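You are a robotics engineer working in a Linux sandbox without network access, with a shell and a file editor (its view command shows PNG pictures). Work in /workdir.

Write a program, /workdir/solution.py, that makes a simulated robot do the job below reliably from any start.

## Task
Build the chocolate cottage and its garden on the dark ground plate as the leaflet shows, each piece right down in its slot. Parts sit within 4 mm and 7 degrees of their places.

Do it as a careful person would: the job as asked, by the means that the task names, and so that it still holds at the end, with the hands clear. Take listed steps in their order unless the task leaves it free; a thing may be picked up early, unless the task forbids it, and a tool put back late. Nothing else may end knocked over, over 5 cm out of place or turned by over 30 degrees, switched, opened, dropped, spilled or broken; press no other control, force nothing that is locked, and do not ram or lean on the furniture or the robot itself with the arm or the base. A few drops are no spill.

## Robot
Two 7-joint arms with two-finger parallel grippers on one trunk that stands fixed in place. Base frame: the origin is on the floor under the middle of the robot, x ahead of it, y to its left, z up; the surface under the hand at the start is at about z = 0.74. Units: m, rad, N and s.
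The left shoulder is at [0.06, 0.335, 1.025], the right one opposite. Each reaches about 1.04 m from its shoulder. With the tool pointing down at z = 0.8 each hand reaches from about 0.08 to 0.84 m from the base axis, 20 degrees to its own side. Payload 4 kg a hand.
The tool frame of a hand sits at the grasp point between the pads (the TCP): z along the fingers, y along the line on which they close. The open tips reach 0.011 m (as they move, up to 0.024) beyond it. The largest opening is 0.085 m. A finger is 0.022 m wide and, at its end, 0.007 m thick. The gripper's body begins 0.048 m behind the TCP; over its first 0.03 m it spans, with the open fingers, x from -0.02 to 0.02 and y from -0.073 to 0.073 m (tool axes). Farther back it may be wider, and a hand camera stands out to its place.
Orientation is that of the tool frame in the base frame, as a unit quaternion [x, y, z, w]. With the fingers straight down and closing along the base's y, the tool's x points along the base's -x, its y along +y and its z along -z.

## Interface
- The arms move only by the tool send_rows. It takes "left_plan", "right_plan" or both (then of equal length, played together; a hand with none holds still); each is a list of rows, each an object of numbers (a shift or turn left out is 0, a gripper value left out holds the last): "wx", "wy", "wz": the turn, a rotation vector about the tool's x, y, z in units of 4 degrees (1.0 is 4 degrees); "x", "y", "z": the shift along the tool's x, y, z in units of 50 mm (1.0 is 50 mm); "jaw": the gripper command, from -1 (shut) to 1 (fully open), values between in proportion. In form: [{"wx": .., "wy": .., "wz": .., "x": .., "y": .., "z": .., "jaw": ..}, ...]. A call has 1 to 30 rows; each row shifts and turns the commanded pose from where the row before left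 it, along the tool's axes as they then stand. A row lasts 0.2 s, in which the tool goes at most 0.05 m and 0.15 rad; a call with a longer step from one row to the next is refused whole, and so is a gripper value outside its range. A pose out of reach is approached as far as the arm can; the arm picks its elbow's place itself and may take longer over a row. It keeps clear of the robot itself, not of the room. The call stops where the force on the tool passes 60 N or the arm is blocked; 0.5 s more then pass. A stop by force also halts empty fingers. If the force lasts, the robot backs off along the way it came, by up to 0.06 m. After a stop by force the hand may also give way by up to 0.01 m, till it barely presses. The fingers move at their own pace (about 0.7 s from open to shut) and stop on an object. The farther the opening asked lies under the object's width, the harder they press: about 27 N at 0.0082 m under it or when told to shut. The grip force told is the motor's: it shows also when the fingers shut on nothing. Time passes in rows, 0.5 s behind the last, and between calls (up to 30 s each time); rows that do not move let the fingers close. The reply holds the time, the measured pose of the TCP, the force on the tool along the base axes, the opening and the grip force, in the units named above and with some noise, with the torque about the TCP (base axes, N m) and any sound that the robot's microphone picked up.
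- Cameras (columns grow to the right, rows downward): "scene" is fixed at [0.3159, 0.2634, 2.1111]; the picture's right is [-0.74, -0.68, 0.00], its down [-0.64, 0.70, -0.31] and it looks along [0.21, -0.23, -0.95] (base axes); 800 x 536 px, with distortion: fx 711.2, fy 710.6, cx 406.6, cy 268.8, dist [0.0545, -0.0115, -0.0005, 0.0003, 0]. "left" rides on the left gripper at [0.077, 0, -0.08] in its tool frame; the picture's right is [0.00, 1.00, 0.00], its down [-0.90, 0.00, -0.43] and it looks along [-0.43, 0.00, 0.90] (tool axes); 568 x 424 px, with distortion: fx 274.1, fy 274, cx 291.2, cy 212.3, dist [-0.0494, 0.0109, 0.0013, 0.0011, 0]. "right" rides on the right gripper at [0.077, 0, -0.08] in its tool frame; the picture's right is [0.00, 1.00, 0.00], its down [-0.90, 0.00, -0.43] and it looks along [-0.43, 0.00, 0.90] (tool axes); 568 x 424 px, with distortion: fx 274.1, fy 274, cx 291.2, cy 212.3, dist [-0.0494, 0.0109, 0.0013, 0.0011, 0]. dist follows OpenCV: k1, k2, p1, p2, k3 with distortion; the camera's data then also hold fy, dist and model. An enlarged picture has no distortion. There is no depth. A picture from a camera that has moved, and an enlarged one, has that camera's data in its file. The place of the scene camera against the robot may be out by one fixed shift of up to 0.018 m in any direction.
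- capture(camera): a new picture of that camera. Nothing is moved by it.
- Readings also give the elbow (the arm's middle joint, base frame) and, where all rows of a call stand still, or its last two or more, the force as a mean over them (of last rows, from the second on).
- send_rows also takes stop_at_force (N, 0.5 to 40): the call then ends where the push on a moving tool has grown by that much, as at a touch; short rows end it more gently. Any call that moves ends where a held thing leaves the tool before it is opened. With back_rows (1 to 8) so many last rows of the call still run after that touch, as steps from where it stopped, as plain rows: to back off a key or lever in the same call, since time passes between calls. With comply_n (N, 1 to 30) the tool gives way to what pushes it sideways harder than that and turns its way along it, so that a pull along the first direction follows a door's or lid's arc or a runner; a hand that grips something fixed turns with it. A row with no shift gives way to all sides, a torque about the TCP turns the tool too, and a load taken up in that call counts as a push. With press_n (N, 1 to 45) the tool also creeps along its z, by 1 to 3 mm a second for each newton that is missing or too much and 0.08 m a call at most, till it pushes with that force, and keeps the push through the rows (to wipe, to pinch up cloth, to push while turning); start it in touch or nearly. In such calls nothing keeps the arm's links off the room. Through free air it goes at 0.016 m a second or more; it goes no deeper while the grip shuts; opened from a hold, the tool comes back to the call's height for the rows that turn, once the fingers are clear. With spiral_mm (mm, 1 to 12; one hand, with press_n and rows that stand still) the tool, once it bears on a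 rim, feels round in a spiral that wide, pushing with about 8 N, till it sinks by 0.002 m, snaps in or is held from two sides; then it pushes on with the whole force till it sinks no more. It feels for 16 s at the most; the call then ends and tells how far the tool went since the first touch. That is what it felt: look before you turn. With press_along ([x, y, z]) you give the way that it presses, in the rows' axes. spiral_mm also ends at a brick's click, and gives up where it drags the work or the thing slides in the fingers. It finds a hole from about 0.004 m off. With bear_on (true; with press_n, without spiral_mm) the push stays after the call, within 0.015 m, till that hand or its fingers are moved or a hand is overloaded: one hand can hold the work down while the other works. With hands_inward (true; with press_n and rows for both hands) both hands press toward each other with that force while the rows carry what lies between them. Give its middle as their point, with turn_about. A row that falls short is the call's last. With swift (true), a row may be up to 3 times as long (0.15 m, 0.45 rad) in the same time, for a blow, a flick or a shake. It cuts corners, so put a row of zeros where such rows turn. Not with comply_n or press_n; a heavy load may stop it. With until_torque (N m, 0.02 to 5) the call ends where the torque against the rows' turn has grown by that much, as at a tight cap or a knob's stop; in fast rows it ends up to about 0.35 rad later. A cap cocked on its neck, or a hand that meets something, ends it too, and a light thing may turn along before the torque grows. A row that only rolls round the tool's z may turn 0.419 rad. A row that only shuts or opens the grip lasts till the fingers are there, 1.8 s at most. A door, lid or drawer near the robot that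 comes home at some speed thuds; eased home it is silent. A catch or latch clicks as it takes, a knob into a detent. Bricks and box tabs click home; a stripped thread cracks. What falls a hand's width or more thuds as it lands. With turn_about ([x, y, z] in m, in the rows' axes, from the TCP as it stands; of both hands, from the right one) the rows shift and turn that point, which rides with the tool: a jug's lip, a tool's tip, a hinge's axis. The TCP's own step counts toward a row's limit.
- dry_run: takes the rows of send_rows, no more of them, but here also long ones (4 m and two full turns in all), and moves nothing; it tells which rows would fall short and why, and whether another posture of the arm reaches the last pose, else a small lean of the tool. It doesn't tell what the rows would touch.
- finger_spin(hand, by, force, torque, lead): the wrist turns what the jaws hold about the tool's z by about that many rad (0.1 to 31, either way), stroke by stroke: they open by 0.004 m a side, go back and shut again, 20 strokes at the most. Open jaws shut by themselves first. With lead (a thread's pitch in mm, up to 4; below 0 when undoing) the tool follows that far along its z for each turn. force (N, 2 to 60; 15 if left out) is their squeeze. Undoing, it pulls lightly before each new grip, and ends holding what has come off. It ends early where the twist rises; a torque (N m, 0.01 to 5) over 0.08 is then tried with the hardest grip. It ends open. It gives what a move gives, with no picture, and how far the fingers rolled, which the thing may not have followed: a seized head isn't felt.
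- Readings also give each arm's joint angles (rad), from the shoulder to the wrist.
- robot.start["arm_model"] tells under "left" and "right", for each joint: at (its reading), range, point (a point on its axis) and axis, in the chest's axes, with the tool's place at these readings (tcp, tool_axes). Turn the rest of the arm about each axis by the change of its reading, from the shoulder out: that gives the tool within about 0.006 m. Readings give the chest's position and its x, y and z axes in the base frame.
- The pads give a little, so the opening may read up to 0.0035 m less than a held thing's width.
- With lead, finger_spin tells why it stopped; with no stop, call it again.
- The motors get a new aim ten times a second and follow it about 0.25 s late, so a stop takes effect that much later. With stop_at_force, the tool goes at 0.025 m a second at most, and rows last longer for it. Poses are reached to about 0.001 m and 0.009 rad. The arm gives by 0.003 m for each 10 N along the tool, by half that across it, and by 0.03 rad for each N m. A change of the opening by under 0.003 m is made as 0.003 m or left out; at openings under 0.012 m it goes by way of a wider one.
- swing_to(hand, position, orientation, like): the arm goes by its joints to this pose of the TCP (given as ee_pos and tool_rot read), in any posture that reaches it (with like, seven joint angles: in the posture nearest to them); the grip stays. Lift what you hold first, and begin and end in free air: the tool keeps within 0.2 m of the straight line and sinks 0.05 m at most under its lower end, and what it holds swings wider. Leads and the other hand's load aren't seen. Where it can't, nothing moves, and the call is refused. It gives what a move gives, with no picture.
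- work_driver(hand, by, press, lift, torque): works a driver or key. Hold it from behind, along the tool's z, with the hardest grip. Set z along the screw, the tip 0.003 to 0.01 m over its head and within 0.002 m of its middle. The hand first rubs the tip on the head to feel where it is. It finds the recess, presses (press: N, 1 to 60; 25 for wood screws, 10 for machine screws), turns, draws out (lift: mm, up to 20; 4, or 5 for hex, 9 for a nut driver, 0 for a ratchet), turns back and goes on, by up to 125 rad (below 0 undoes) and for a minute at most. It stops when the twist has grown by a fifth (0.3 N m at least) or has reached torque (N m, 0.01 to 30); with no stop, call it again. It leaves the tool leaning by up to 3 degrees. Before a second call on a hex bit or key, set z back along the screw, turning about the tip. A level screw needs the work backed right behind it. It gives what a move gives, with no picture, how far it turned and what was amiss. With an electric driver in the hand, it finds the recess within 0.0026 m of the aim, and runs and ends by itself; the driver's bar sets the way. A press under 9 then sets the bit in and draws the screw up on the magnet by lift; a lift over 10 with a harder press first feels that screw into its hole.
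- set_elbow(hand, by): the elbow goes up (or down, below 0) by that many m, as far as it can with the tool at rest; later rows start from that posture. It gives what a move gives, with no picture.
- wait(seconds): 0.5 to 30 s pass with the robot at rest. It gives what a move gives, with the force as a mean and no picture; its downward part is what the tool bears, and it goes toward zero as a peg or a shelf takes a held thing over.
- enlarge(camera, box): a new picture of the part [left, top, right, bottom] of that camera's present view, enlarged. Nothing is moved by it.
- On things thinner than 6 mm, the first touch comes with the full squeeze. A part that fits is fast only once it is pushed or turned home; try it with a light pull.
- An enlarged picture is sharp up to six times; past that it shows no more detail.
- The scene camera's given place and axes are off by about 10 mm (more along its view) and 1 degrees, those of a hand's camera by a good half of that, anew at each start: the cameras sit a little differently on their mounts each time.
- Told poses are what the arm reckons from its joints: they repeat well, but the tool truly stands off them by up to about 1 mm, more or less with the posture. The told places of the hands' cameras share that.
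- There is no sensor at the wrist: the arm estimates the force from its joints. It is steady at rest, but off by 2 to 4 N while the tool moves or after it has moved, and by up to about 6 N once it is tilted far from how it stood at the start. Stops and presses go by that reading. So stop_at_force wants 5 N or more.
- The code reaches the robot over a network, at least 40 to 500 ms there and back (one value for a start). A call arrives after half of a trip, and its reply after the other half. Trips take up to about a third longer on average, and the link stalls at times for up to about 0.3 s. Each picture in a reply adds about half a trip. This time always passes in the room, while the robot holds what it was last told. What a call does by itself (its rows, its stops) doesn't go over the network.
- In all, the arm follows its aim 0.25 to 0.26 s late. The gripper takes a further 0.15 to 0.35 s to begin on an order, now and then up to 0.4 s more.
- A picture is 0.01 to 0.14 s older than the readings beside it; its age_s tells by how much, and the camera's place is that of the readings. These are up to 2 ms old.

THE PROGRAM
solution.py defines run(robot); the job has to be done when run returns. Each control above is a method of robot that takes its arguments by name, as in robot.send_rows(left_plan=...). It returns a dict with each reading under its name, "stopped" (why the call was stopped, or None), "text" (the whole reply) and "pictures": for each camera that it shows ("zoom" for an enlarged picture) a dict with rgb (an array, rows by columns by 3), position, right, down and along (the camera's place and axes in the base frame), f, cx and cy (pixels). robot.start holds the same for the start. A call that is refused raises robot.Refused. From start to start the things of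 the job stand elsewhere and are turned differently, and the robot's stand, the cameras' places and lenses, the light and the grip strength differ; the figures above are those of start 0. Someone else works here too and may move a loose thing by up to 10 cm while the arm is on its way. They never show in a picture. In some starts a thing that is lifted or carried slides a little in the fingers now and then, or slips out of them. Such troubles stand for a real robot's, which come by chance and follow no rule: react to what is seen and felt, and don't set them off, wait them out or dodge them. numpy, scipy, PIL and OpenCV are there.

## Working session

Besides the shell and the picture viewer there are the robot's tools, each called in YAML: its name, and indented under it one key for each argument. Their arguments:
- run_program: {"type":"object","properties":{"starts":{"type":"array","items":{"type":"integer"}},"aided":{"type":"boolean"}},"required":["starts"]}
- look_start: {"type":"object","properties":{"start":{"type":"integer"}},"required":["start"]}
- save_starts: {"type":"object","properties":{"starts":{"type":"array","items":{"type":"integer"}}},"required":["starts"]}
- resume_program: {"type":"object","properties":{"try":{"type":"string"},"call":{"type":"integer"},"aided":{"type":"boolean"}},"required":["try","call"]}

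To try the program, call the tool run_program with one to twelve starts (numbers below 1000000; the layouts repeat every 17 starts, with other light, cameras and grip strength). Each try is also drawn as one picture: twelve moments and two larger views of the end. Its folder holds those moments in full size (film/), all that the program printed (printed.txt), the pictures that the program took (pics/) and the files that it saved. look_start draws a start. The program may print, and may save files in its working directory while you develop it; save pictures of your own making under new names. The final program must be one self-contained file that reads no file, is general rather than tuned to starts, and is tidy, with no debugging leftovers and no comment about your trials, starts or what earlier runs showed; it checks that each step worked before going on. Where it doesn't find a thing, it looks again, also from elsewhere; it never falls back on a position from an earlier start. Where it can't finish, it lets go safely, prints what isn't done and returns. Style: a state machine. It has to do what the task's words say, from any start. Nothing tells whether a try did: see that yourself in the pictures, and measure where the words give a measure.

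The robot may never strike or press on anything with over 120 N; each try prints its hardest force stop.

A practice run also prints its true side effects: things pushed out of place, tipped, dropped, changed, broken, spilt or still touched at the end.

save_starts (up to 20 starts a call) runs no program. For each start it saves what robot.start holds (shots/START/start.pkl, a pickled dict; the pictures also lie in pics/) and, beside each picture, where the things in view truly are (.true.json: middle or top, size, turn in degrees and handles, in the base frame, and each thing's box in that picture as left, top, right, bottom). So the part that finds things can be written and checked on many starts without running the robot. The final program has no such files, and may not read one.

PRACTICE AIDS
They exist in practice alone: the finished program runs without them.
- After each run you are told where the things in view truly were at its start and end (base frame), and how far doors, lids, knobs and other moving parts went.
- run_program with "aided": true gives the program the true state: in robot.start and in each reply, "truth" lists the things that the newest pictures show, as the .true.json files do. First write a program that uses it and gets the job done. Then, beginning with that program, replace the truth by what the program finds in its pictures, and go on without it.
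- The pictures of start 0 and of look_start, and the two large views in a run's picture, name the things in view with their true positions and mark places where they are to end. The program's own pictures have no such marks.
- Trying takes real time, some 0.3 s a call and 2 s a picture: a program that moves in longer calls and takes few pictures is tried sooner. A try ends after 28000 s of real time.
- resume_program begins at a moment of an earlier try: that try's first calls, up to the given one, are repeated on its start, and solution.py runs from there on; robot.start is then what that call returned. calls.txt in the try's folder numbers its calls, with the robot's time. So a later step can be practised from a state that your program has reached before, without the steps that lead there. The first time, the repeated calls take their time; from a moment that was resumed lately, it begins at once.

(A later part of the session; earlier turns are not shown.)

```bash
cd /workdir; cat src/i_job.py
```

```text
# ---------------------------------------------------------------- the job

GATE = 2.5 * MM                 # a piece is lined up this far over a gap that it has to enter
IN_LINE = 0.6 * MM
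PUSHES = ((7, 1.3 * MM), (12, 2.5 * MM))        # force, and how near to its goal it has to bring the piece
NUDGES = np.array([(0, 0), (0, 0), (0, 0), (0, 1), (0, -1), (1, 0), (-1, 0), (1, 1), (-1, -1), (1, -1), (-1, 1)]) * 0.8 * MM
TRIES = 30      # so often it may choose anew or recover without getting further; a vain search or plan counts sixfold


class State(Enum):
    SURVEY = auto()
    CHOOSE = auto()
    LOCATE = auto()
    PICK = auto()
    PUSH = auto()
    HAND_OVER = auto()
    SET_DOWN = auto()
    CARRY = auto()
    ALIGN = auto()
    INSERT = auto()
    RELEASE = auto()
    CHECK = auto()
    INSPECT = auto()
    RECOVER = auto()
    GIVE_UP = auto()
    DONE = auto()


class Job:
    """The state machine: each state is the method of its name, and gives the next state."""

    def __init__(self, robot):
        self.cell, self.steps = Cell(robot), leaflet_steps()
        self.state, self.failed, self.tries, self.fewest = State.SURVEY, None, 0, len(self.steps)
        self.step, self.plan, self.stage, self.pecks = self.steps[0], None, 0, 0
        self.shaken = False     # whether a falling piece may have hit the work

    def run(self):
        while self.state is not State.DONE:
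            self.tries += self.state in (State.CHOOSE, State.RECOVER)
            self.tries += 5 * (self.state is State.RECOVER and self.failed in (State.SURVEY, State.CHOOSE))
            self.state = self.state if self.tries <= TRIES else State.GIVE_UP
            try:
                self.state = getattr(self, self.state.name.lower())()
            except Setback as setback:
                print(f"Setback in {self.state.name}: {setback}")
                self.state, self.failed = State.RECOVER, self.state

    def seated(self, step):
        """The piece that sits in the step's seat, if there is one."""
        seat = self.cell.plate.pose @ step.seat
        pieces = [thing for thing in self.cell.family(self.cell.plate) if thing.kind is step.kind]
        return next((piece for piece in pieces if step.kind.sits_at(piece.pose, seat)), None)

    @property
    def todo(self):
        return [step for step in self.steps if not self.seated(step)]

    @property
    def seat(self):
        """Where the piece of this step is let go."""
        return raised(self.cell.plate.pose @ self.step.seat, self.step.let_go * MM)

    @property
    def narrows(self):
        """The heights of the gaps that the piece has yet to enter."""
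        return [height * MM for height in self.step.narrows[self.stage:]]

    @property
    def onward(self):
        """The state in which the plan goes on with the piece in a hand."""
        return State.HAND_OVER if self.plan.meeting else State.SET_DOWN if self.plan.relayed else State.CARRY

    # ------------------------------------------------------------ finding and choosing

    def survey(self):
        cell = self.cell
        if cell.doubt == MOUNT_DOUBT:
            cell.search([cell.plate])
            cell.calibrate()
        cell.search([thing for thing in cell.missing if thing not in cell.strays])
        for piece in [thing for thing in cell.missing if thing in cell.strays]:
            cell.hunt(piece)
        return State.CHOOSE

    def choose(self):
        cell, todo = self.cell, self.todo
        if cell.missing:
            return State.SURVEY
        if not todo or self.shaken:
            return State.INSPECT
        held, placed = [arm.load for arm in cell.arms.values() if arm.load], [self.seated(step) for step in self.steps]
        self.step = next((step for step in todo if held and step.kind is held[0].kind), todo[0])
        spare = sorted((t for t in cell.things if t.kind is self.step.kind and t not in placed), key=lambda t: t.middle[0])
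        pieces, self.plan = held or [thing for thing in spare if thing in cell.strays] or spare, None
        for least in LEAST_ROOMS:
            for piece in pieces:
                if price(self.plan) > GOOD_COST:
                    self.plan = cheapest([self.plan, Planner(cell, piece, self.seat, least).plan()])
            if price(self.plan) < GUESS_COST:
                break
        for least in () if held else LEAST_ROOMS[:2]:
            self.plan = self.plan or Pusher(cell, pieces[0], self.seat, least).plan(np.random.default_rng(self.tries))
        if not self.plan:
            raise Setback(f"no grip takes the {self.step.name} to its place")
        return State.LOCATE if self.plan.pick else self.onward

    def locate(self):
        """Looks at the piece from right above its grip."""
        cell, piece, arm, way = self.cell, self.plan.piece, self.plan.picker, self.plan.pick
        tool, root = way.tool(piece.kind, piece.pose), piece.chain[0]
        hover = raised(tool @ shift(-0.045 * Z), way.rise)
        if arm.model.spare_reach(hover) < 0.012:
            hover = raised(tool @ shift(-way.back * Z), way.rise)
        arm.set_jaws(FULL_OPENING)
        if not cell.router(arm).arms_are_apart(way.posture, [tool, raised(tool, way.rise), hover]):
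            cell.park(cell.other(arm))
        cell.travel(arm, hover, way.posture)
        view = cell.look(arm, halo(piece.shape, piece.pose, 0.02 if root is piece else 0.05))
        if cell.register([view], root, 4) < (0.5 if root in cell.strays else SURE):
            cell.lose(root)
            raise Setback(f"the {root.kind.name} is not where it was")
        if root is not piece and agreement([view], [piece])[0] < 0.65 and not cell.recheck(piece, piece.pose, [view]):
            raise Setback(f"the {piece.kind.name} is not where it was")
        distance, angle = gap(tool, way.tool(piece.kind, piece.pose))
        if gap(arm.tool, hover)[0] > 5 * MM or distance > 8 * MM or angle > 6 * DEG:
            return State.CHOOSE
        return State.PICK if self.plan.pushed is None else State.PUSH

    # ------------------------------------------------------------ taking

    def approach(self, opening):
        """Brings the hand down to the piece, with a last look at it on the way."""
        piece, arm, way = self.plan.piece, self.plan.picker, self.plan.pick
        tool = way.tool(piece.kind, piece.pose)
        off = tool @ shift(-way.back * Z)
        arm.set_jaws(opening)
        arm.go(raised(off, way.rise))
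        arm.way_out = way.back, tool[2, 3] + way.rise
        arm.go(raised(off, 0.04 * (not way.back)), pace=4 * MM, stop_at_force=10)
        view = self.cell.look(arm, halo(piece.shape, piece.pose, 0.02))
        fit([view], [view.station], self.cell.family(piece.chain[0]))
        share, count = agreement([view], [piece])
        if share < 0.35 and count > 15:
            self.cell.lose(piece.chain[0])
            raise Setback(f"the {piece.kind.name} is no longer where it was")
        arm.go(raised(off, 0.012 * (not way.back)), tool, pace=4 * MM, stop_at_force=10)
        arm.settle(tool)

    def pick(self):
        self.approach(self.plan.pick.width + 2 * PICK_GAP)
        self.plan.picker.grip(self.plan.piece, self.plan.pick)
        self.plan.picker.withdraw()
        return self.onward

    def push(self):
        """Pushes a piece that cannot be gripped as it lies; it has then to be found anew."""
        plan, piece, arm = self.plan, self.plan.piece, self.plan.picker
        stroke = (plan.place.part - plan.pick.part)[:3, 3]
        self.approach(0)
        piece.put(plan.pushed)
        self.cell.lose(piece, astray=True)
        arm.way_out = plan.place.back, arm.way_out[1]
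        arm.follow(line(arm.tool, shift(stroke) @ arm.tool, 3 * MM), stop_at_force=8)
        arm.go(shift(-PUSH_GAP * unit(stroke)) @ arm.tool)
        arm.withdraw()
        return State.CHOOSE

    def hand_over(self):
        cell, plan = self.cell, self.plan
        piece, giver, taker, way, meet = plan.piece, plan.picker, plan.placer, plan.place, plan.meeting
        taker.set_jaws(FULL_OPENING)
        cell.travel(giver, meet.part @ meet.grips[giver.hand], meet.postures[giver.hand][-1])
        offered = piece.kind.nearest(piece.pose, meet.part)
        piece.put(offered, giver.station)
        giver.note_grip()
        if not cell.reach(taker, offered @ way.grip @ shift(-PASS_BACK * Z), meet.postures[taker.hand][0], 3 * MM):
            raise Setback("the hands find no way to meet")
        views = [cell.look(arm, halo(piece.shape, piece.pose, 0.02)) for arm in (giver, taker)]
        self.find_in_hand(giver, views, [view.station for view in views], [])
        tool = taker.told(piece.pose @ way.grip)
        distance, angle = gap(offered @ way.grip, piece.pose @ way.grip)
        grips, widths = {giver.hand: inv(piece.local), taker.hand: way.grip}, {giver.hand: giver.width, taker.hand: way.width}
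        if distance > 0.02 or angle > 10 * DEG or not hands_fit(piece.kind, grips, widths, least=MM):
            return State.CHOOSE
        taker.set_jaws(way.width + 2 * PICK_GAP)
        taker.go(tool @ shift(-0.045 * Z))
        taker.way_out = PASS_BACK, 0
        taker.go(tool, pace=4 * MM, stop_at_force=10)
        taker.settle(tool)
        giver.ease()
        taker.grip(piece, way, shared=True)
        taker.way_out, giver.way_out = None, taker.way_out
        giver.let_go(PICK_GAP)
        taker.tighten()
        giver.withdraw()
        plan.picker, plan.pick, plan.meeting = taker, None, None
        return State.CARRY

    @staticmethod
    def find_in_hand(arm, views, frames, others):
        """Finds the held piece's pose in the hand, together with the frames that place the other things."""
        piece = arm.load
        slid = refind(views, piece, arm.slips) > arm.slips[0][0]
        fit(views, frames + [piece], others + [piece], searches=0)
        share, count = agreement(views, [piece])
        if share < 0.25 and count > 20:
            raise Setback(f"the {piece.kind.name} is not seen in the hand")
        seen = share > 0.75 and count > 20
        if seen or slid:
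            arm.slips = SLIPS[not seen:]
            arm.note_grip()

    # ------------------------------------------------------------ placing

    def can_leave(self, part, gap_):
        """Whether the hand, holding the piece as it now does, can leave it at this pose."""
        arm, way = self.plan.placer, self.plan.place
        tool, things = part @ inv(arm.load.local), self.cell.things + [self.cell.table]
        distance, angle = gap(tool, part @ way.grip)
        room = clearance(hand_at(way.width + 2 * gap_).skin, tool, things, 2 * MM)[0]
        return room > -0.5 * MM and arm.model.spare_reach(tool) > 0.004 and distance < 0.025 and angle < 15 * DEG

    def set_down(self):
        """Leaves the piece on the table, to be gripped anew."""
        cell, piece, arm, way = self.cell, self.plan.piece, self.plan.placer, self.plan.place
        cell.travel(arm, raised(way.part @ way.grip, way.rise), way.posture)
        self.find_in_hand(arm, [cell.look(arm, halo(piece.shape, piece.pose, 0.02))], [], [])
        if not self.can_leave(way.part, PICK_GAP):
            return State.CHOOSE
        arm.way_out = way.back, (way.part @ way.grip)[2, 3] + way.rise
        arm.set_down(way.part @ inv(piece.local))
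        piece.put(way.part)
        cell.strays.add(piece)
        arm.withdraw()
        return State.CHOOSE

    def carry(self):
        cell, piece, arm, way = self.cell, self.plan.piece, self.plan.placer, self.plan.place
        part = piece.kind.nearest(self.seat, way.part)
        tool = part @ inv(piece.local)
        cell.travel(arm, raised(tool, way.rise), way.posture)
        self.stage, self.pecks = 0, 0
        cell.other(arm).set_jaws(FULL_OPENING)
        path = [tool, raised(tool, way.rise / 2), raised(tool @ shift(-way.back * Z), way.rise)]
        cell.watch(arm, raised(part, self.narrows[-1] + GATE), path)
        arm.way_out = way.back, arm.tool[2, 3]
        self.measure(wide=True)
        return State.ALIGN

    def measure(self, wide=False):
        """Finds the plate and the held piece with both cameras."""
        cell, piece, arm = self.cell, self.plan.piece, self.plan.placer
        around = np.vstack([halo(piece.shape, piece.pose, 0.015), halo(piece.shape, self.seat, 0.04)])
        views = [cell.look(each, around) for each in (arm, cell.other(arm))]
        cell.find_plate(views, 4 if wide else 1.5)
        self.find_in_hand(arm, views, [cell.plate] + [view.station for view in views], cell.family(cell.plate))

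    def offset(self):
        """The seat that the held piece is meant for, its height over it, and how far its lower edge strays from it."""
        piece, seats = self.plan.piece, self.step.slants[self.stage:] + (self.step.seat,)
        seat = piece.kind.nearest(self.cell.plate.pose @ seats[0], piece.pose)
        if piece.kind.turns == ROUND:
            seat = pose(aimed(Z, piece.pose[:3, 0]), seat[:3, 3])
        seat = shift(np.r_[NUDGES[self.pecks], 0] @ self.cell.plate.pose[:3, :3].T) @ seat
        errors = piece.corners - apply(seat, piece.shape.corners)
        heights = apply(seat, piece.shape.corners)[:, 2] - seat[2, 3]
        stray = np.linalg.norm(errors[:, :2], axis=1) / (1 + np.maximum(heights - self.narrows[0], 0) / 0.03)
        return seat, errors[:, 2].mean(), stray.max()

    def align(self):
        """Lines the piece up over the next gap."""
        piece, arm, gate = self.plan.piece, self.plan.placer, self.narrows[0] + GATE
        for attempt in range(6):
            if not self.can_leave(piece.kind.nearest(self.seat, self.plan.place.part), RELEASE_GAP):
                arm.withdraw()
                return State.CHOOSE
            seat, height, stray = self.offset()
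            if abs(height - gate) < 1.5 * MM and stray < (IN_LINE + 0.15 * MM * attempt) * self.step.leeway:
                return State.INSERT
            level = blend(piece.pose, raised(seat, height), 1 if stray > 2 * MM else 0.7)
            target = arm.told(raised(level, gate - height) @ inv(piece.local))
            if height > gate + 6 * MM:
                arm.go(raised(target, height - gate), pace=5 * MM)
                arm.go(target, pace=4 * MM, stop_at_force=10)
                arm.settle(target)
            else:
                arm.go(*[raised(arm.tool, gate - height)] * bool(height < gate - MM), target, pace=3 * MM)
            self.measure()
        raise Setback(f"the {self.step.name} does not come in line")

    def insert(self):
        """Lowers the piece through the gap; where it stands on the rim, it is lined up anew."""
        arm, narrow = self.plan.placer, self.narrows[0]
        goal = self.narrows[1] + GATE if len(self.narrows) > 1 else self.step.let_go * MM
        for force, home in PUSHES:
            drop = self.offset()[1] - (goal or -1.5 * MM)
            arm.follow(line(arm.tool, raised(arm.tool, -drop), 2 * MM), stop_at_force=force)
            self.measure()
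            _, height, stray = self.offset()
            if height < goal + home:
                self.stage, self.pecks = self.stage + 1, 0
                return State.ALIGN if self.narrows else State.RELEASE
            if height > narrow - 2.5 * MM or stray > 1.5 * MM * self.step.leeway:
                break
        self.pecks += 1
        if self.pecks == len(NUDGES):
            raise Setback(f"the {self.step.name} does not go in")
        return State.ALIGN

    def release(self):
        piece, arm = self.plan.piece, self.plan.placer
        piece.put(raised(piece.pose, -self.step.let_go * MM), self.cell.plate)
        arm.let_go(RELEASE_GAP)
        arm.withdraw()
        return State.CHECK

    def check(self):
        """Makes sure of the piece just placed, and of the earlier ones that show beside it."""
        cell, piece, arm = self.cell, self.plan.piece, self.plan.placer
        arm.set_jaws(FULL_OPENING)
        views = [cell.look(each, halo(piece.shape, piece.pose, 0.04)) for each in (arm, cell.other(arm))]
        cell.register(views, cell.plate, 2, without=piece)
        if not cell.recheck(piece, cell.plate.pose @ self.step.seat, views):
            raise Setback(f"the {self.step.name} is not in its place")
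        print(f"The {self.step.name} is in its place.")
        cell.strays.discard(piece)
        cell.review(views, [thing for thing in cell.family(cell.plate) if thing is not piece])
        if len(self.todo) < self.fewest:
            self.tries, self.fewest = 0, len(self.todo)
        for each in cell.arms.values():
            each.model.shunned.clear()
        return State.CHOOSE

    # ------------------------------------------------------------ ending

    def inspect(self):
        """Looks the work over from four sides, and takes the hands away."""
        cell, views = self.cell, []
        for arm in cell.arms.values():
            for azimuth in (5, 80):
                if cell.face(arm, cell.plate.middle + 0.04 * Z, 0.28, 38, azimuth):
                    views.append(cell.look(arm, np.vstack([thing.corners for thing in cell.family(cell.plate)])))
            cell.park(arm)
        cell.find_plate(views, 4)
        self.shaken = False
        for step in self.steps:
            piece = self.seated(step)
            if piece and not cell.recheck(piece, cell.plate.pose @ step.seat, views):
                print(f"The {step.name} is no longer in its place.")
        if self.todo:
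            return State.CHOOSE
        for arm in cell.arms.values():
            cell.park(arm)
        print("The cottage and its garden are built.")
        return State.DONE

    def recover(self):
        """Notes what was lost, or else which postures did not serve, and takes the hands out of narrow places."""
        cell = self.cell
        for arm in cell.arms.values():
            arm.slips = SLIPS[1:]
            if arm.load and not arm.holds():
                cell.lose(arm.load, astray=True)
                arm.load, self.shaken = None, len(cell.family(cell.plate)) > 1
        for arm, posture in () if cell.missing else self.postures_tried():
            arm.model.shunned.append(posture)
        if self.failed in (State.PICK, State.PUSH) and self.plan.piece in cell.things:
            cell.lose(self.plan.piece, astray=True)
        for arm in cell.arms.values():
            arm.withdraw()
            if arm.load and self.failed is State.CHOOSE:
                cell.lay_down(arm)
        return State.CHOOSE

    def postures_tried(self):
        plan = self.plan
        if self.failed in (State.LOCATE, State.PICK, State.PUSH):
            return [(plan.picker, plan.pick.posture)]
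        if self.failed is State.HAND_OVER and plan.meeting:
            return [(self.cell.arms[hand], track[0]) for hand, track in plan.meeting.postures.items()]
        if self.failed in (State.SET_DOWN, State.CARRY, State.ALIGN, State.INSERT):
            watcher = self.cell.other(plan.placer)
            return [(plan.placer, plan.place.posture), (watcher, watcher.joints)]
        return []

    def give_up(self):
        """Lays down what the hands hold, and takes them away."""
        for arm in self.cell.arms.values():
            try:
                arm.withdraw()
                if arm.load and arm.holds():
                    self.cell.lay_down(arm)
                self.cell.park(arm)
            except Setback as setback:
                print(f"The {arm.hand} hand stays where it is: {setback}")
        print("Not done: " + (", ".join(step.name for step in self.todo) or "the last look at the finished work"))
        return State.DONE


def run(robot):
    Job(robot).run()
```

```bash
cd /workdir; cat src/e_rig.py; cat src/d_vision.py
```

```text
# ---------------------------------------------------------------- the robot

# Doubts about a held piece's known place, in the tool's axes: once it was seen there, as gripped, and after slides.
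SLIPS = [(price, spread, turn(Y, degrees)) for price, spread, degrees in [
    (0, (0.3, 0.2, 0.3, 0.25, 0.3, 0.25), 0), (0.07, (1.3, 0.6, 1.3, 0.6, 1.3, 0.6), 0), (0.14, (3, 0.8, 3, 1, 5, 1), 0),
    *((0.21, (8, 1, 8, 2, 14, 2), degrees) for degrees in (0, 25, -25, 50, -50))]]
FAINT_GRIP, GENTLE_GRIP = 0.35, 1.1     # N: a soft piece is felt at all, and is held well enough
LIGHT_GRIP, FIRM_GRIP, HARD_GRIP = 4.5, 13, 27      # N: enough for a thin piece, for a thick one, and too much for two hands
THIN = 10 * MM                          # on thinner things the jaws press either lightly or with all their force
LIGHT_SQUEEZE = 1.5 * MM                # for a light grip they are sent so far under the width
JAW_STEP = 3.3 * MM                     # by less than this they cannot be tightened


class Setback(Exception):
    """A step did not work out."""


class Refusal(Setback):
    """The robot refused a call."""


def camera_pose(picture):
    axes = np.c_[picture["right"], picture["down"], picture["along"]]
    return pose(Rotation.from_matrix(axes).as_matrix(), picture["position"])


class Rig:
    """The robot with its latest readings."""

    def __init__(self, robot):
        self.robot, self.reading = robot, robot.start

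    def call(self, control, **arguments):
        try:
            reply = getattr(self.robot, control)(**arguments)
        except self.robot.Refused as refusal:
            raise Refusal(f"{control} was refused: {refusal}")
        if "left_ee_pos" in reply:
            self.reading = reply
        return reply


class Arm:
    """One arm with its hand, its camera and what it holds."""

    def __init__(self, rig, hand):
        self.rig, self.hand, self.side = rig, hand, SIDE[hand]
        self.model = Kinematics(hand, rig.reading)
        first = rig.reading["pictures"][hand]
        self.lens = first["f"], np.array([first["cx"], first["cy"]]), np.array(first["rgb"].shape[1::-1])
        self.nominal = inv(pose(self.model.tool[:3, :3], self.read("ee_pos"))) @ camera_pose(first)
        self.mount, self.station = Frame(self.nominal), Frame(self.tool)
        self.load, self.width, self.slips, self.asked = None, 0, SLIPS, FULL_OPENING
        self.way_out = None

    def read(self, name):
        return np.array(self.rig.reading[f"{self.hand}_{name}"], float)

    @property
    def tool(self):
        return pose(Rotation.from_quat(self.read("tool_rot")).as_matrix(), self.read("ee_pos"))

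    @property
    def opening(self):
        return float(self.read("opening"))

    @property
    def joints(self):
        return self.read("joint angles")

    @property
    def body(self):
        """The hand, the limbs and the load as things."""
        return [Thing(hand_at(self.opening), self.tool)] + self.model.limbs(self.joints) + [self.load] * bool(self.load)

    @property
    def outline(self):
        """Points of the hand and its load, in the tool's frame."""
        hand = hand_at(self.opening)
        load = [apply(self.load.local, self.load.shape.skin[::2])] if self.load else []
        return np.vstack([hand.corners, hand.skin[::4]] + load)

    @property
    def envelope(self):
        """The outline, with the load also as it may come to hang."""
        return np.vstack([self.outline] + ([sway(self.load.shape, self.load.local, self.width)] if self.load else []))

    def forearm_at(self, tool):
        """About where the forearm and the wrist would be with the tool at a pose near this one."""
        return [Thing(limb.shape, tool @ inv(self.tool) @ limb.pose) for limb in self.model.limbs(self.joints)[1:]]

    def stand_at(self, tool):
        self.station = Frame(tool)
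        if self.load:
            self.load.parent = self.station

    def told(self, tool):
        """The pose to ask for, so that the tool comes to this one as the last fit has it."""
        return self.tool @ inv(self.station.local) @ tool

    def move(self, control, **arguments):
        """Gives the reason if the robot stopped short."""
        stopped = self.rig.call(control, **arguments)["stopped"]
        self.stand_at(self.tool)
        if self.load and not self.load.kind.soft and not self.holds():
            raise Setback(f"the {self.load.kind.name} slipped out of the {self.hand} hand")
        return stopped

    def follow(self, poses, **options):
        rows = []
        for A, B in zip([self.tool] + poses, poses):
            step = untwist(inv(A) @ B) / np.repeat([0.05, 4 * DEG], 3)
            rows.append(dict(zip(("x", "y", "z", "wx", "wy", "wz"), map(float, step))))
        for first in range(0, len(rows), 30):
            stopped = self.move("send_rows", **{self.hand + "_plan": rows[first:first + 30]}, **options)
            if stopped:
                return stopped
        return None

    def go(self, *targets, pace=0.03, **options):
        """Goes straight through the targets, where nothing should be in the way."""
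        legs = [line(A, B, pace) for A, B in zip((self.tool,) + targets, targets) if not np.allclose(A, B)]
        stopped = self.follow(sum(legs, []), **options)
        if stopped:
            raise Setback(f"the {self.hand} arm was stopped: {stopped}")

    def settle(self, target, within=0.7 * MM, tries=2):
        for _ in range(tries):
            distance, angle = gap(self.tool, target)
            if distance > within or angle > 0.6 * DEG:
                self.go(blend(self.tool, target, 0.8), pace=4 * MM)

    def withdraw(self):
        """Leaves a narrow place by its way out: an empty hand steps back by so much, then it rises to such a height."""
        if self.way_out:
            back, top = self.way_out
            self.way_out = 0, top
            off = self.tool @ shift(-Z * (0 if self.load else back))
            rise = max(top - off[2, 3], 0)
            self.go(off, raised(off, min(rise, 0.02)), pace=6 * MM)
            if rise > 0.02:
                self.go(raised(off, rise))
            self.way_out = None

    def swing(self, target, posture):
        stopped = self.move("swing_to", hand=self.hand, position=target[:3, 3].tolist(), like=posture.tolist(),
                            orientation=Rotation.from_matrix(target[:3, :3]).as_quat().tolist())
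        if stopped:
            raise Setback(f"the {self.hand} arm was stopped: {stopped}")

    def set_jaws(self, opening):
        opening = float(np.clip(opening, 0, FULL_OPENING))
        if opening != self.asked:
            self.asked = opening
            self.move("send_rows", **{self.hand + "_plan": [{"jaw": 2 * opening / FULL_OPENING - 1}]})

    def pressure(self):
        """The grip force, as the mean of a few readings."""
        return np.mean([self.rig.call("wait", seconds=0.5)[f"{self.hand}_gripper_force"] for _ in range(3)])

    def holds(self):
        return self.opening > 2 * MM and (self.read("gripper_force") > 2 or self.pressure() > FAINT_GRIP)

    def pinch(self, kind, width, shared):
        """Shuts the jaws on a piece; gently if it could be marked, or while the other hand holds it too."""
        if kind.squeezes:
            for count, squeeze in enumerate(kind.squeezes):
                if count:
                    self.set_jaws(width + 2 * RELEASE_GAP)
                self.set_jaws(width - squeeze * MM)
                if self.pressure() > (GENTLE_GRIP if kind.soft else 2 * GENTLE_GRIP):
                    break
        elif width < THIN and not shared:
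            self.set_jaws(0)
        else:
            self.set_jaws(width - (LIGHT_SQUEEZE if width < THIN else 4 * MM))
            if self.pressure() < (LIGHT_GRIP if width < THIN else FIRM_GRIP):
                self.set_jaws(self.asked - JAW_STEP)

    def tighten(self):
        if self.width < THIN and not self.load.kind.squeezes and self.pressure() < FIRM_GRIP:
            self.set_jaws(self.width - LIGHT_SQUEEZE - JAW_STEP)

    def ease(self):
        """Lessens the hardest grip to about a third."""
        if not self.asked and self.pressure() > HARD_GRIP:
            self.set_jaws(self.width - 2.5 * MM)

    def grip(self, piece, way, shared=False):
        self.pinch(piece.kind, way.width, shared)
        if not self.holds() or self.opening > way.width + 2.5 * MM:
            found = self.opening
            self.set_jaws(way.width + 2 * PICK_GAP)
            raise Setback(f"the jaws closed to {found / MM:.1f} mm on the {piece.kind.name}")
        piece.put(self.station.pose @ inv(way.grip), self.station)
        self.load, self.width, self.slips = piece, way.width, SLIPS[1:]
        self.note_grip()

    def note_grip(self):
        """Takes the load's present place as the one from which it may slide, and turn about the pads."""
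        self.load.free(np.zeros(6), inv(self.load.local) @ pad_middle(self.width))

    def let_go(self, gap_):
        self.load = None
        self.set_jaws(self.width + 2 * gap_)

    def set_down(self, tool):
        """Lowers the load till it touches, about at this pose of the tool, and lets it go."""
        piece = self.load
        self.go(raised(tool, self.tool[2, 3] - tool[2, 3]))
        self.follow(line(self.tool, raised(tool, 0.012), 4 * MM) + line(raised(tool, 0.012), raised(
            tool, -3 * MM * (not piece.kind.soft)), 2 * MM), stop_at_force=6)
        piece.put(piece.pose)
        self.let_go(PICK_GAP)

    def sight(self, tool, things, zoom=1):
        """What the camera would see with the tool at this pose."""
        return Sight(*(zoom * v for v in self.lens), Frame(tool), self.mount, things)

    def view(self, things, around=None):
        """A new picture; given points, it is enlarged as far as it still shows them."""
        sight = self.sight(self.tool, things)
        pixels = np.clip(sight.project(around)[0], 0, sight.size) if around is not None else np.array([(0, 0), sight.size])
        half = sight.size / 2 * max(0.18, (np.ptp(pixels, axis=0) / sight.size).max())
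        if half[0] > 0.43 * sight.size[0]:
            picture = self.rig.call("capture", camera=self.hand)["pictures"][self.hand]
        else:
            middle = np.clip((pixels.min(0) + pixels.max(0)) / 2, half, sight.size - half)
            box_ = np.r_[middle - half, middle + half].round().tolist()
            picture = self.rig.call("enlarge", camera=self.hand, box=box_)["pictures"]["zoom"]
        self.stand_at(camera_pose(picture) @ inv(self.nominal))
        return View(picture, self.station, self.mount, things)


# ---------------------------------------------------------------- fitting models to the edges in pictures

TONES = np.array([(3, 0, 1 / 3), (-3, -3, 1 / 3), (0, 3, 1 / 3)])     # from log colour to two hues and the brightness
DARKNESS = 12                                                         # added to colours before their log is taken


class Sight:
    """A pinhole camera on its mount at a station of the tool, with the things that it may show."""

    def __init__(self, f, centre, size, station, mount, things):
        self.f, self.centre, self.size = float(f), np.array(centre, float), np.array(size)
        self.station, self.mount, self.things = station, mount, things

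    @property
    def pose(self):
        return self.station.local @ self.mount.local

    def project(self, points):
        local = apply(inv(self.pose), points)
        return self.f * local[..., :2] / np.maximum(local[..., 2:], 1e-3) + self.centre, local[..., 2]

    def rays(self, pixels):
        flat = (np.atleast_2d(pixels) - self.centre) / self.f
        return unit(np.c_[flat, np.ones(len(flat))]) @ self.pose[:3, :3].T

    def shows(self, pixels, margin=3):
        return ((pixels >= margin) & (pixels < self.size - 1 - margin)).all(-1)


class View(Sight):
    """A sight with its picture, freed of distortion."""

    def __init__(self, picture, station, mount, things):
        self.rgb = np.asarray(picture["rgb"], np.float32)[..., :3]
        super().__init__(picture["f"], (picture["cx"], picture["cy"]), self.rgb.shape[1::-1], station, mount, things)
        if picture.get("dist") is not None:
            lens = np.array([[self.f, 0, self.centre[0]], [0, picture["fy"], self.centre[1]], [0, 0, 1]])
            plain = lens.copy()
            plain[1, 1] = self.f
            self.rgb = cv2.undistort(self.rgb, lens, np.asarray(picture["dist"], float), None, plain)

    def sample(self, pixels):
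        pixels = pixels.astype(np.float32)
        return cv2.remap(self.rgb, pixels[..., 0], pixels[..., 1], cv2.INTER_LINEAR, borderMode=cv2.BORDER_REPLICATE)


def outline_points(sight, thing, spacing=7):
    """Points along the thing's outlines and creases that face the camera, with their directions in the picture."""
    T = thing.pose
    a, b, n1, n2 = thing.shape.edges.transpose(1, 0, 2)
    to_eye = apply(inv(T), sight.pose[:3, 3]) - a
    front1, front2 = (n1 * to_eye).sum(1) > 0, (n2 * to_eye).sum(1) > 0
    chosen = (front1 != front2) | (front1 & ((n1 * n2).sum(1) < 0.6))
    a, b = apply(T, a[chosen]), apply(T, b[chosen])
    (pa, da), (pb, db) = sight.project(a), sight.project(b)
    length = np.where(np.minimum(da, db) > 0.02, np.linalg.norm(pb - pa, axis=1), 0)
    counts = np.where(length > 2.5, np.clip(length // spacing, 1, 150), 0).astype(int)
    edge = np.repeat(np.arange(len(a)), counts)
    share = (np.arange(len(edge)) - np.repeat(np.cumsum(counts) - counts, counts) + 0.5) / counts[edge]
    points, along = a[edge] + (b - a)[edge] * share[:, None], unit(pb - pa)[edge]
    inside = sight.shows(sight.project(points)[0], 4)
    return points[inside], along[inside]


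class Trace:
    """The edges of some things that a sight should show, and what its picture shows across each of them."""

    def __init__(self, sight, traced):
        self.sight, self.traced, eye = sight, traced, sight.pose[:3, 3]
        outlines = [outline_points(sight, thing) for thing in traced]
        points, along = (np.vstack(v) for v in zip(*outlines))
        owner = np.repeat(np.arange(len(traced)), [len(p) for p, _ in outlines])
        pixels, across = sight.project(points)[0], along[:, ::-1] * [-1, 1]
        rays = sight.rays(np.vstack([pixels + aside * across for aside in (0, -0.9, 0.9, -3.2, 3.2)]))
        things = traced + [thing for thing in sight.things if thing not in traced]
        depth, colour, normal = [np.split(v, 5) for v in cast(things, eye, rays)]
        seen = depth[0] > np.linalg.norm(points - eye, axis=1) - 0.25 * MM
        contrast = np.log((PALETTE[colour[2]] + DARKNESS) / (PALETTE[colour[1]] + DARKNESS)) @ TONES
        jump = np.abs(np.minimum(depth[1], 9) - np.minimum(depth[2], 9)) > 6 * MM
        plain = contrast.any(1) & (colour[1] == colour[3]) & (colour[2] == colour[4])
        keep = seen & (contrast.any(1) | jump | ((normal[1] * normal[2]).sum(1) < 0.6))
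        self.points, self.owner, self.pixels, self.along, self.across, self.contrast, self.plain = (
            v[keep] for v in (points, owner, pixels, along, across, contrast, plain))
        self.per_mm = sight.f * MM / sight.project(self.points)[1]
        self.noise = np.hypot(0.5, 0.12 * self.per_mm)

    def rates(self, frames):
        """By how many pixels each edge moves across itself for a change of each frame."""
        sight = self.sight
        aside = ((self.pixels - sight.centre) * self.across).sum(1) / sight.f
        pull = (np.c_[self.across, -aside] * (self.per_mm / MM)[:, None]) @ sight.pose[:3, :3].T
        columns = []
        for frame in frames:
            riding = np.array([frame in thing.chain for thing in self.traced], float)[self.owner]
            T = (sight.pose if frame is sight.mount else frame.pose) @ frame.pivot
            rates = np.c_[pull @ T[:3, :3], np.cross(self.points - T[:3, 3], pull) @ T[:3, :3]]
            columns.append(rates * (riding - (frame in (sight.station, sight.mount)))[:, None])
        return np.hstack(columns)

    def scan(self, reach):
        """Strength (0 to 1, at peaks only) and exact offset of the picture's edges across each model edge."""
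        steps = np.arange(-reach - 3, reach + 4)
        ray = self.pixels[:, None] + steps[None, :, None] * self.across[:, None]
        profile = np.mean([self.sight.sample(ray + k * self.along[:, None]) for k in (-2, -1, 0, 1, 2)], axis=0)
        smooth, gradient = gaussian_filter1d(profile, 1.0, axis=1) + DARKNESS, gaussian_filter1d(profile, 1.0, axis=1, order=1)
        slope, level = (gradient / smooth) @ TONES, smooth.mean(2)
        hue_step, light_step = np.linalg.norm(self.contrast[:, :2], axis=1, keepdims=True), self.contrast[:, 2:]
        hue = (slope[..., :2] * unit(self.contrast[:, None, :2])).sum(2)
        light = np.where(np.abs(light_step) > 0.7, slope[..., 2] * np.sign(light_step), np.abs(slope[..., 2]))
        trust = hue_step / (hue_step + np.abs(light_step) + 0.15)       # shadows change the light, but not the hue
        rise = trust * hue + (1 - trust) * np.where(trust > 0.7, np.minimum(light, 3 * hue), light)
        faint = np.maximum(0.06 * (trust * hue_step + (1 - trust) * np.abs(light_step)), 0.012 + 2.5 / level)
        before, here, after = (np.linalg.norm(gradient[:, k:k - 6], axis=2) for k in (2, 3, 4))
        peak = (here >= before) & (here > after) & (rise[:, 3:-3] > 0) & self.sight.shows(ray[:, 3:-3], 1)
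        strength = np.where(peak, (rise ** 2 / (rise ** 2 + faint ** 2))[:, 3:-3], 0)
        fine = np.where(peak, (before - after) / np.minimum(2 * (before - 2 * here + after), -1e-6), 0)
        return strength * np.where(self.plain, 1, 0.5)[:, None], steps[3:-3] + fine


def trace_all(views, traced):
    return [trace for trace in (Trace(view, traced) for view in views) if len(trace.points)]


def best_step(rates, strength, now, spread):
    """Cross-entropy search for the change that lays the most model edges on edges of the pictures."""
    rng = np.random.default_rng(0)
    some = rng.permutation(len(rates))[:600]
    rates, strength = rates[some], strength[some]
    rows, reach = np.arange(len(rates)), strength.shape[1] // 2
    best, centre, root = np.zeros(len(now)), np.zeros(len(now)), np.diag(1.3 * spread)
    offsets = np.arange(2 * reach + 1)
    for _ in range(6):
        blur = max(1.2, 0.22 * np.median(np.linalg.norm(rates @ root, axis=1)))
        kernel = np.exp(-0.5 * (np.subtract.outer(offsets, offsets) / blur) ** 2)
        table = np.zeros((len(rates), 2 * reach + 3), np.float32)
        for k in offsets:
            table[:, k + 1] = (strength * kernel[k]).max(1)
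        tries = np.vstack([best, centre + rng.standard_normal((1200, len(now))) @ root.T])
        cells = np.clip(np.rint(tries @ rates.T).astype(int) + reach + 1, 0, 2 * reach + 2)
        score = table[rows, cells].mean(1) - 0.002 * (((tries + now) / spread) ** 2).sum(1)
        elite = tries[np.argsort(-score)[:50]]
        best, centre = elite[0], elite[:15].mean(0)
        root = np.linalg.cholesky(np.cov(elite.T) + np.diag((0.02 * spread) ** 2))
    return best


def fit(views, frames, traced, searches=1, rounds=2):
    """Changes the freed frames till the traced things lie on the pictures' edges: by wide searches, then finely."""
    spread = np.concatenate([frame.spread for frame in frames])
    for wide in [True] * searches + [False] * rounds:
        traces = trace_all(views, traced)
        if not traces:
            return
        rates, noise = np.vstack([t.rates(frames) for t in traces]), np.concatenate([t.noise for t in traces])
        reach = int(np.clip(3 * np.percentile(np.linalg.norm(rates * spread, axis=1), 90), 8, 80)) if wide else 8
        strength, offset = (np.vstack(v) for v in zip(*[t.scan(reach) for t in traces]))
        now = np.concatenate([frame.change for frame in frames])
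        step = best_step(rates, strength, now, spread) if wide else np.zeros(len(now))
        for slack in (5, 3.5, 2.5, 2, 1.5, 1.5):
            miss = offset - (rates @ step)[:, None]
            belief = strength * np.exp(-0.5 * (miss / (slack * noise)[:, None]) ** 2)
            pick = np.arange(len(rates)), belief.argmax(1)
            weighted = rates.T * (belief[pick] / (3 * noise) ** 2)
            step = np.linalg.solve(weighted @ rates + np.diag(spread ** -2.0), weighted @ offset[pick] - now / spread ** 2)
        for frame, change in zip(frames, step.reshape(-1, 6)):
            frame.change = frame.change + change


def agreement(views, traced, plain=True):
    """The share of the things' plain colour edges, or else of the others, that the pictures show, and how many there should be."""
    hits = []
    for trace in trace_all(views, traced):
        strength, offset = trace.scan(5)
        close = np.abs(offset) < (1.2 + 0.35 * trace.per_mm)[:, None]
        hits += list(((strength * close).max(1) > (0.3 if plain else 0.15))[trace.plain == plain])
    return (float(np.mean(hits)) if hits else 0.0), len(hits)


def support(views, traced):
    """The agreement, which counts for less where few edges show."""
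    share, count = agreement(views, traced)
    return share * min(count / 20, 1)


def refind(views, thing, doubts):
    """Fits a freed thing under ever wider doubts (price, spread, first guess at the change); gives the price of the one borne out."""
    verdicts, base = [], thing.base
    for price, spread, guess in doubts:
        if not verdicts or max(verdict[0] for verdict in verdicts) < 0.93 - price:
            thing.base, thing.change = base @ thing.pivot @ guess @ inv(thing.pivot), np.zeros(6)
            fit(views, [thing.allow(spread)], [thing], searches=1 + (price > 0.1) + (price > 0.2))
            share = support(views, [thing])
            if not verdicts or share > 0.5 + price:
                verdicts.append((share - price, price, thing.base, thing.change, thing.spread))
    _, price, thing.base, thing.change, thing.spread = max(verdicts, key=lambda verdict: verdict[0])
    return price


def exposure(sight, things):
    """The share of the things' edges that nothing else hides."""
    bare = Sight(sight.f, sight.centre, sight.size, sight.station, sight.mount, [])
    return len(Trace(sight, things).points) / max(len(Trace(bare, things).points), 1)


def information(sight, thing):
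    """How much a sight would tell about the freed thing's pose."""
    trace = Trace(sight, [thing])
    rates = trace.rates([thing])
    weight = np.clip(np.linalg.norm(trace.contrast, axis=1), 0.05, np.where(trace.plain, 1, 0.3))
    return (rates.T * weight / (3 * trace.noise) ** 2) @ rates
```

```bash
cd /workdir; sed -n 1,140p src/a_geometry.py; grep -n "class Frame" -A48 src/a_geometry.py | sed -n 1,70p
```

```text
from dataclasses import dataclass, replace
from enum import Enum, auto
from functools import cached_property, lru_cache
from itertools import product

import cv2
import numpy as np
from scipy.ndimage import gaussian_filter, gaussian_filter1d, maximum_filter
from scipy.spatial import ConvexHull
from scipy.spatial.distance import cdist
from scipy.spatial.transform import Rotation

MM = 0.001
DEG = np.pi / 180
X, Y, Z = np.eye(3)
HANDS = ("left", "right")
OTHER = {"left": "right", "right": "left"}
SIDE = {"left": 1.0, "right": -1.0}


# ---------------------------------------------------------------- poses

def pose(rot=np.eye(3), at=(0, 0, 0)):
    T = np.eye(4)
    T[:3, :3], T[:3, 3] = rot, at
    return T


def spin(vector):
    return cv2.Rodrigues(np.asarray(vector, float))[0]


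def turn(axis, degrees):
    return pose(spin(axis * degrees * DEG))


def shift(at):
    return pose(at=at)


def twist(v):
    """The pose of a shift v[:3] and a rotation vector v[3:]."""
    return pose(spin(v[3:]), v[:3])


def untwist(T):
    return np.r_[T[:3, 3], Rotation.from_matrix(T[:3, :3]).as_rotvec()]


def inv(T):
    return np.linalg.inv(T)


def apply(T, points):
    """Many points by one pose, or one point by many poses."""
    return (points @ T[:3, :3].T if T.ndim == 2 else T[:, :3, :3] @ points) + T[..., :3, 3]


def unit(v):
    return v / np.maximum(np.linalg.norm(v, axis=-1, keepdims=True), 1e-12)


def aimed(z, near_x):
    """Axes with z along the first direction and x as near as can be to the second."""
    z = unit(z)
    y = unit(np.cross(z, near_x))
    return np.c_[np.cross(y, z), y, z]


def gap(A, B):
    """Distance and angle between two poses."""
    v = untwist(inv(A) @ B)
    return np.linalg.norm(v[:3]), np.linalg.norm(v[3:])


def blend(A, B, share):
    v = untwist(inv(A) @ B)
    return A @ twist(v * share)


def line(A, B, pace=0.04, turning=0.1):
    """Poses on the straight way from A to B, without A."""
    distance, angle = gap(A, B)
    count = int(max(distance / pace, angle / turning)) + 1
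    return [blend(A, B, (k + 1) / count) for k in range(count)]


def yaw(T):
    return np.arctan2(T[1, 0], T[0, 0]) / DEG


def raised(T, height):
    return shift(Z * height) @ T


# ---------------------------------------------------------------- solids

COLOURS = {
    "table": (170, 170, 170), "milk": (94, 64, 47), "dark": (62, 52, 50), "slot": (22, 17, 16),
    "gold": (163, 134, 51), "blue": (124, 167, 191), "cream": (177, 170, 149), "pink": (135, 81, 94),
    "green": (72, 102, 61), "red": (170, 55, 53), "wafer": (170, 136, 81), "black": (26, 27, 27),
    "robot": (170, 172, 175)}
COLOUR_ID = {name: i for i, name in enumerate(COLOURS)}
PALETTE = np.array(list(COLOURS.values()), float)


class Solid:
    """A convex solid of one colour. Only an exact one lends its edges to fits; paint takes no room."""

    def __init__(self, points_mm, colour, exact=True, paint=False):
        self.points = np.array(points_mm, float) * MM
        self.colour, self.exact, self.paint = COLOUR_ID[colour], exact, paint
        self.low, self.high = self.points.min(0), self.points.max(0)
        hull = ConvexHull(self.points)
        same = np.abs(hull.equations[:, None] - hull.equations[None]).max(2) < 1e-6
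        first, face = np.unique(same.argmax(1), return_inverse=True)
        self.planes = hull.equations[first]
        self.triangles, self.normals = self.points[hull.simplices], hull.equations[:, :3]
        edges = []
        for i, (corners, beside) in enumerate(zip(hull.simplices, hull.neighbors)):
            for k, j in enumerate(beside):
                if j > i and face[i] != face[j]:
                    a, b = self.points[np.delete(corners, k)]
                    edges.append([a, b, self.planes[face[i], :3], self.planes[face[j], :3]])
        self.edges = np.array(edges)

    def distance(self, points):
        return (points @ self.planes[:, :3].T + self.planes[:, 3]).max(1)

    def skin(self, step):
        """Points spread over the surface."""
        out = []
        for a, b, c in self.triangles:
            n = int(np.ceil(max(np.linalg.norm([b - a, c - a, c - b], axis=1)) / step))
            i, j = np.nonzero(np.add.outer(np.arange(n + 1), np.arange(n + 1)) <= n)
            out.append(a + np.outer(i / n, b - a) + np.outer(j / n, c - a))
        out = np.vstack(out)
        keep = np.unique(np.round(out / (0.8 * step)), axis=0, return_index=True)[1]
        return np.vstack([self.points, out[keep]])

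225:class Frame:
226-    """A pose that may ride on a parent. Once freed, a fit may shift it along and turn it about its pivot's axes."""
227-
228-    def __init__(self, local, parent=None):
229-        self.base, self.parent = local, parent
230-        self.change, self.pivot, self.spread = np.zeros(6), np.eye(4), None
231-
232-    @property
233-    def local(self):
234-        return self.base @ self.pivot @ twist(self.change) @ inv(self.pivot) if self.change.any() else self.base
235-
236-    @property
237-    def pose(self):
238-        return self.local if self.parent is None else self.parent.pose @ self.local
239-
240-    @property
241-    def chain(self):
242-        return [self] if self.parent is None else self.parent.chain + [self]
243-
244-    def put(self, T, parent=None):
245-        self.base, self.parent, self.change = (T if parent is None else inv(parent.pose) @ T), parent, np.zeros(6)
246-
247-    def free(self, spread, pivot=np.eye(4)):
248-        self.base, self.change, self.pivot = twist(untwist(self.local)), np.zeros(6), pivot
249-        return self.allow(spread)
250-
251-    def allow(self, spread):
252-        """How far it may be from where it was freed, in mm and degrees."""
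253-        self.spread = np.maximum(spread, 0.001) * np.repeat([MM, DEG], 3)
254-        return self
255-
256-
257-class Thing(Frame):
258-    """A shape at a pose."""
259-
260-    def __init__(self, shape, local, parent=None, kind=None):
261-        super().__init__(local, parent)
262-        self.shape, self.kind = shape, kind
263-
264-    @property
265-    def middle(self):
266-        return apply(self.pose, self.shape.middle)
267-
268-    @property
269-    def corners(self):
270-        return apply(self.pose, self.shape.corners)
271-
272-    def loosen(self, spread):
273-        """Frees it along and about the base's axes through its middle."""
```

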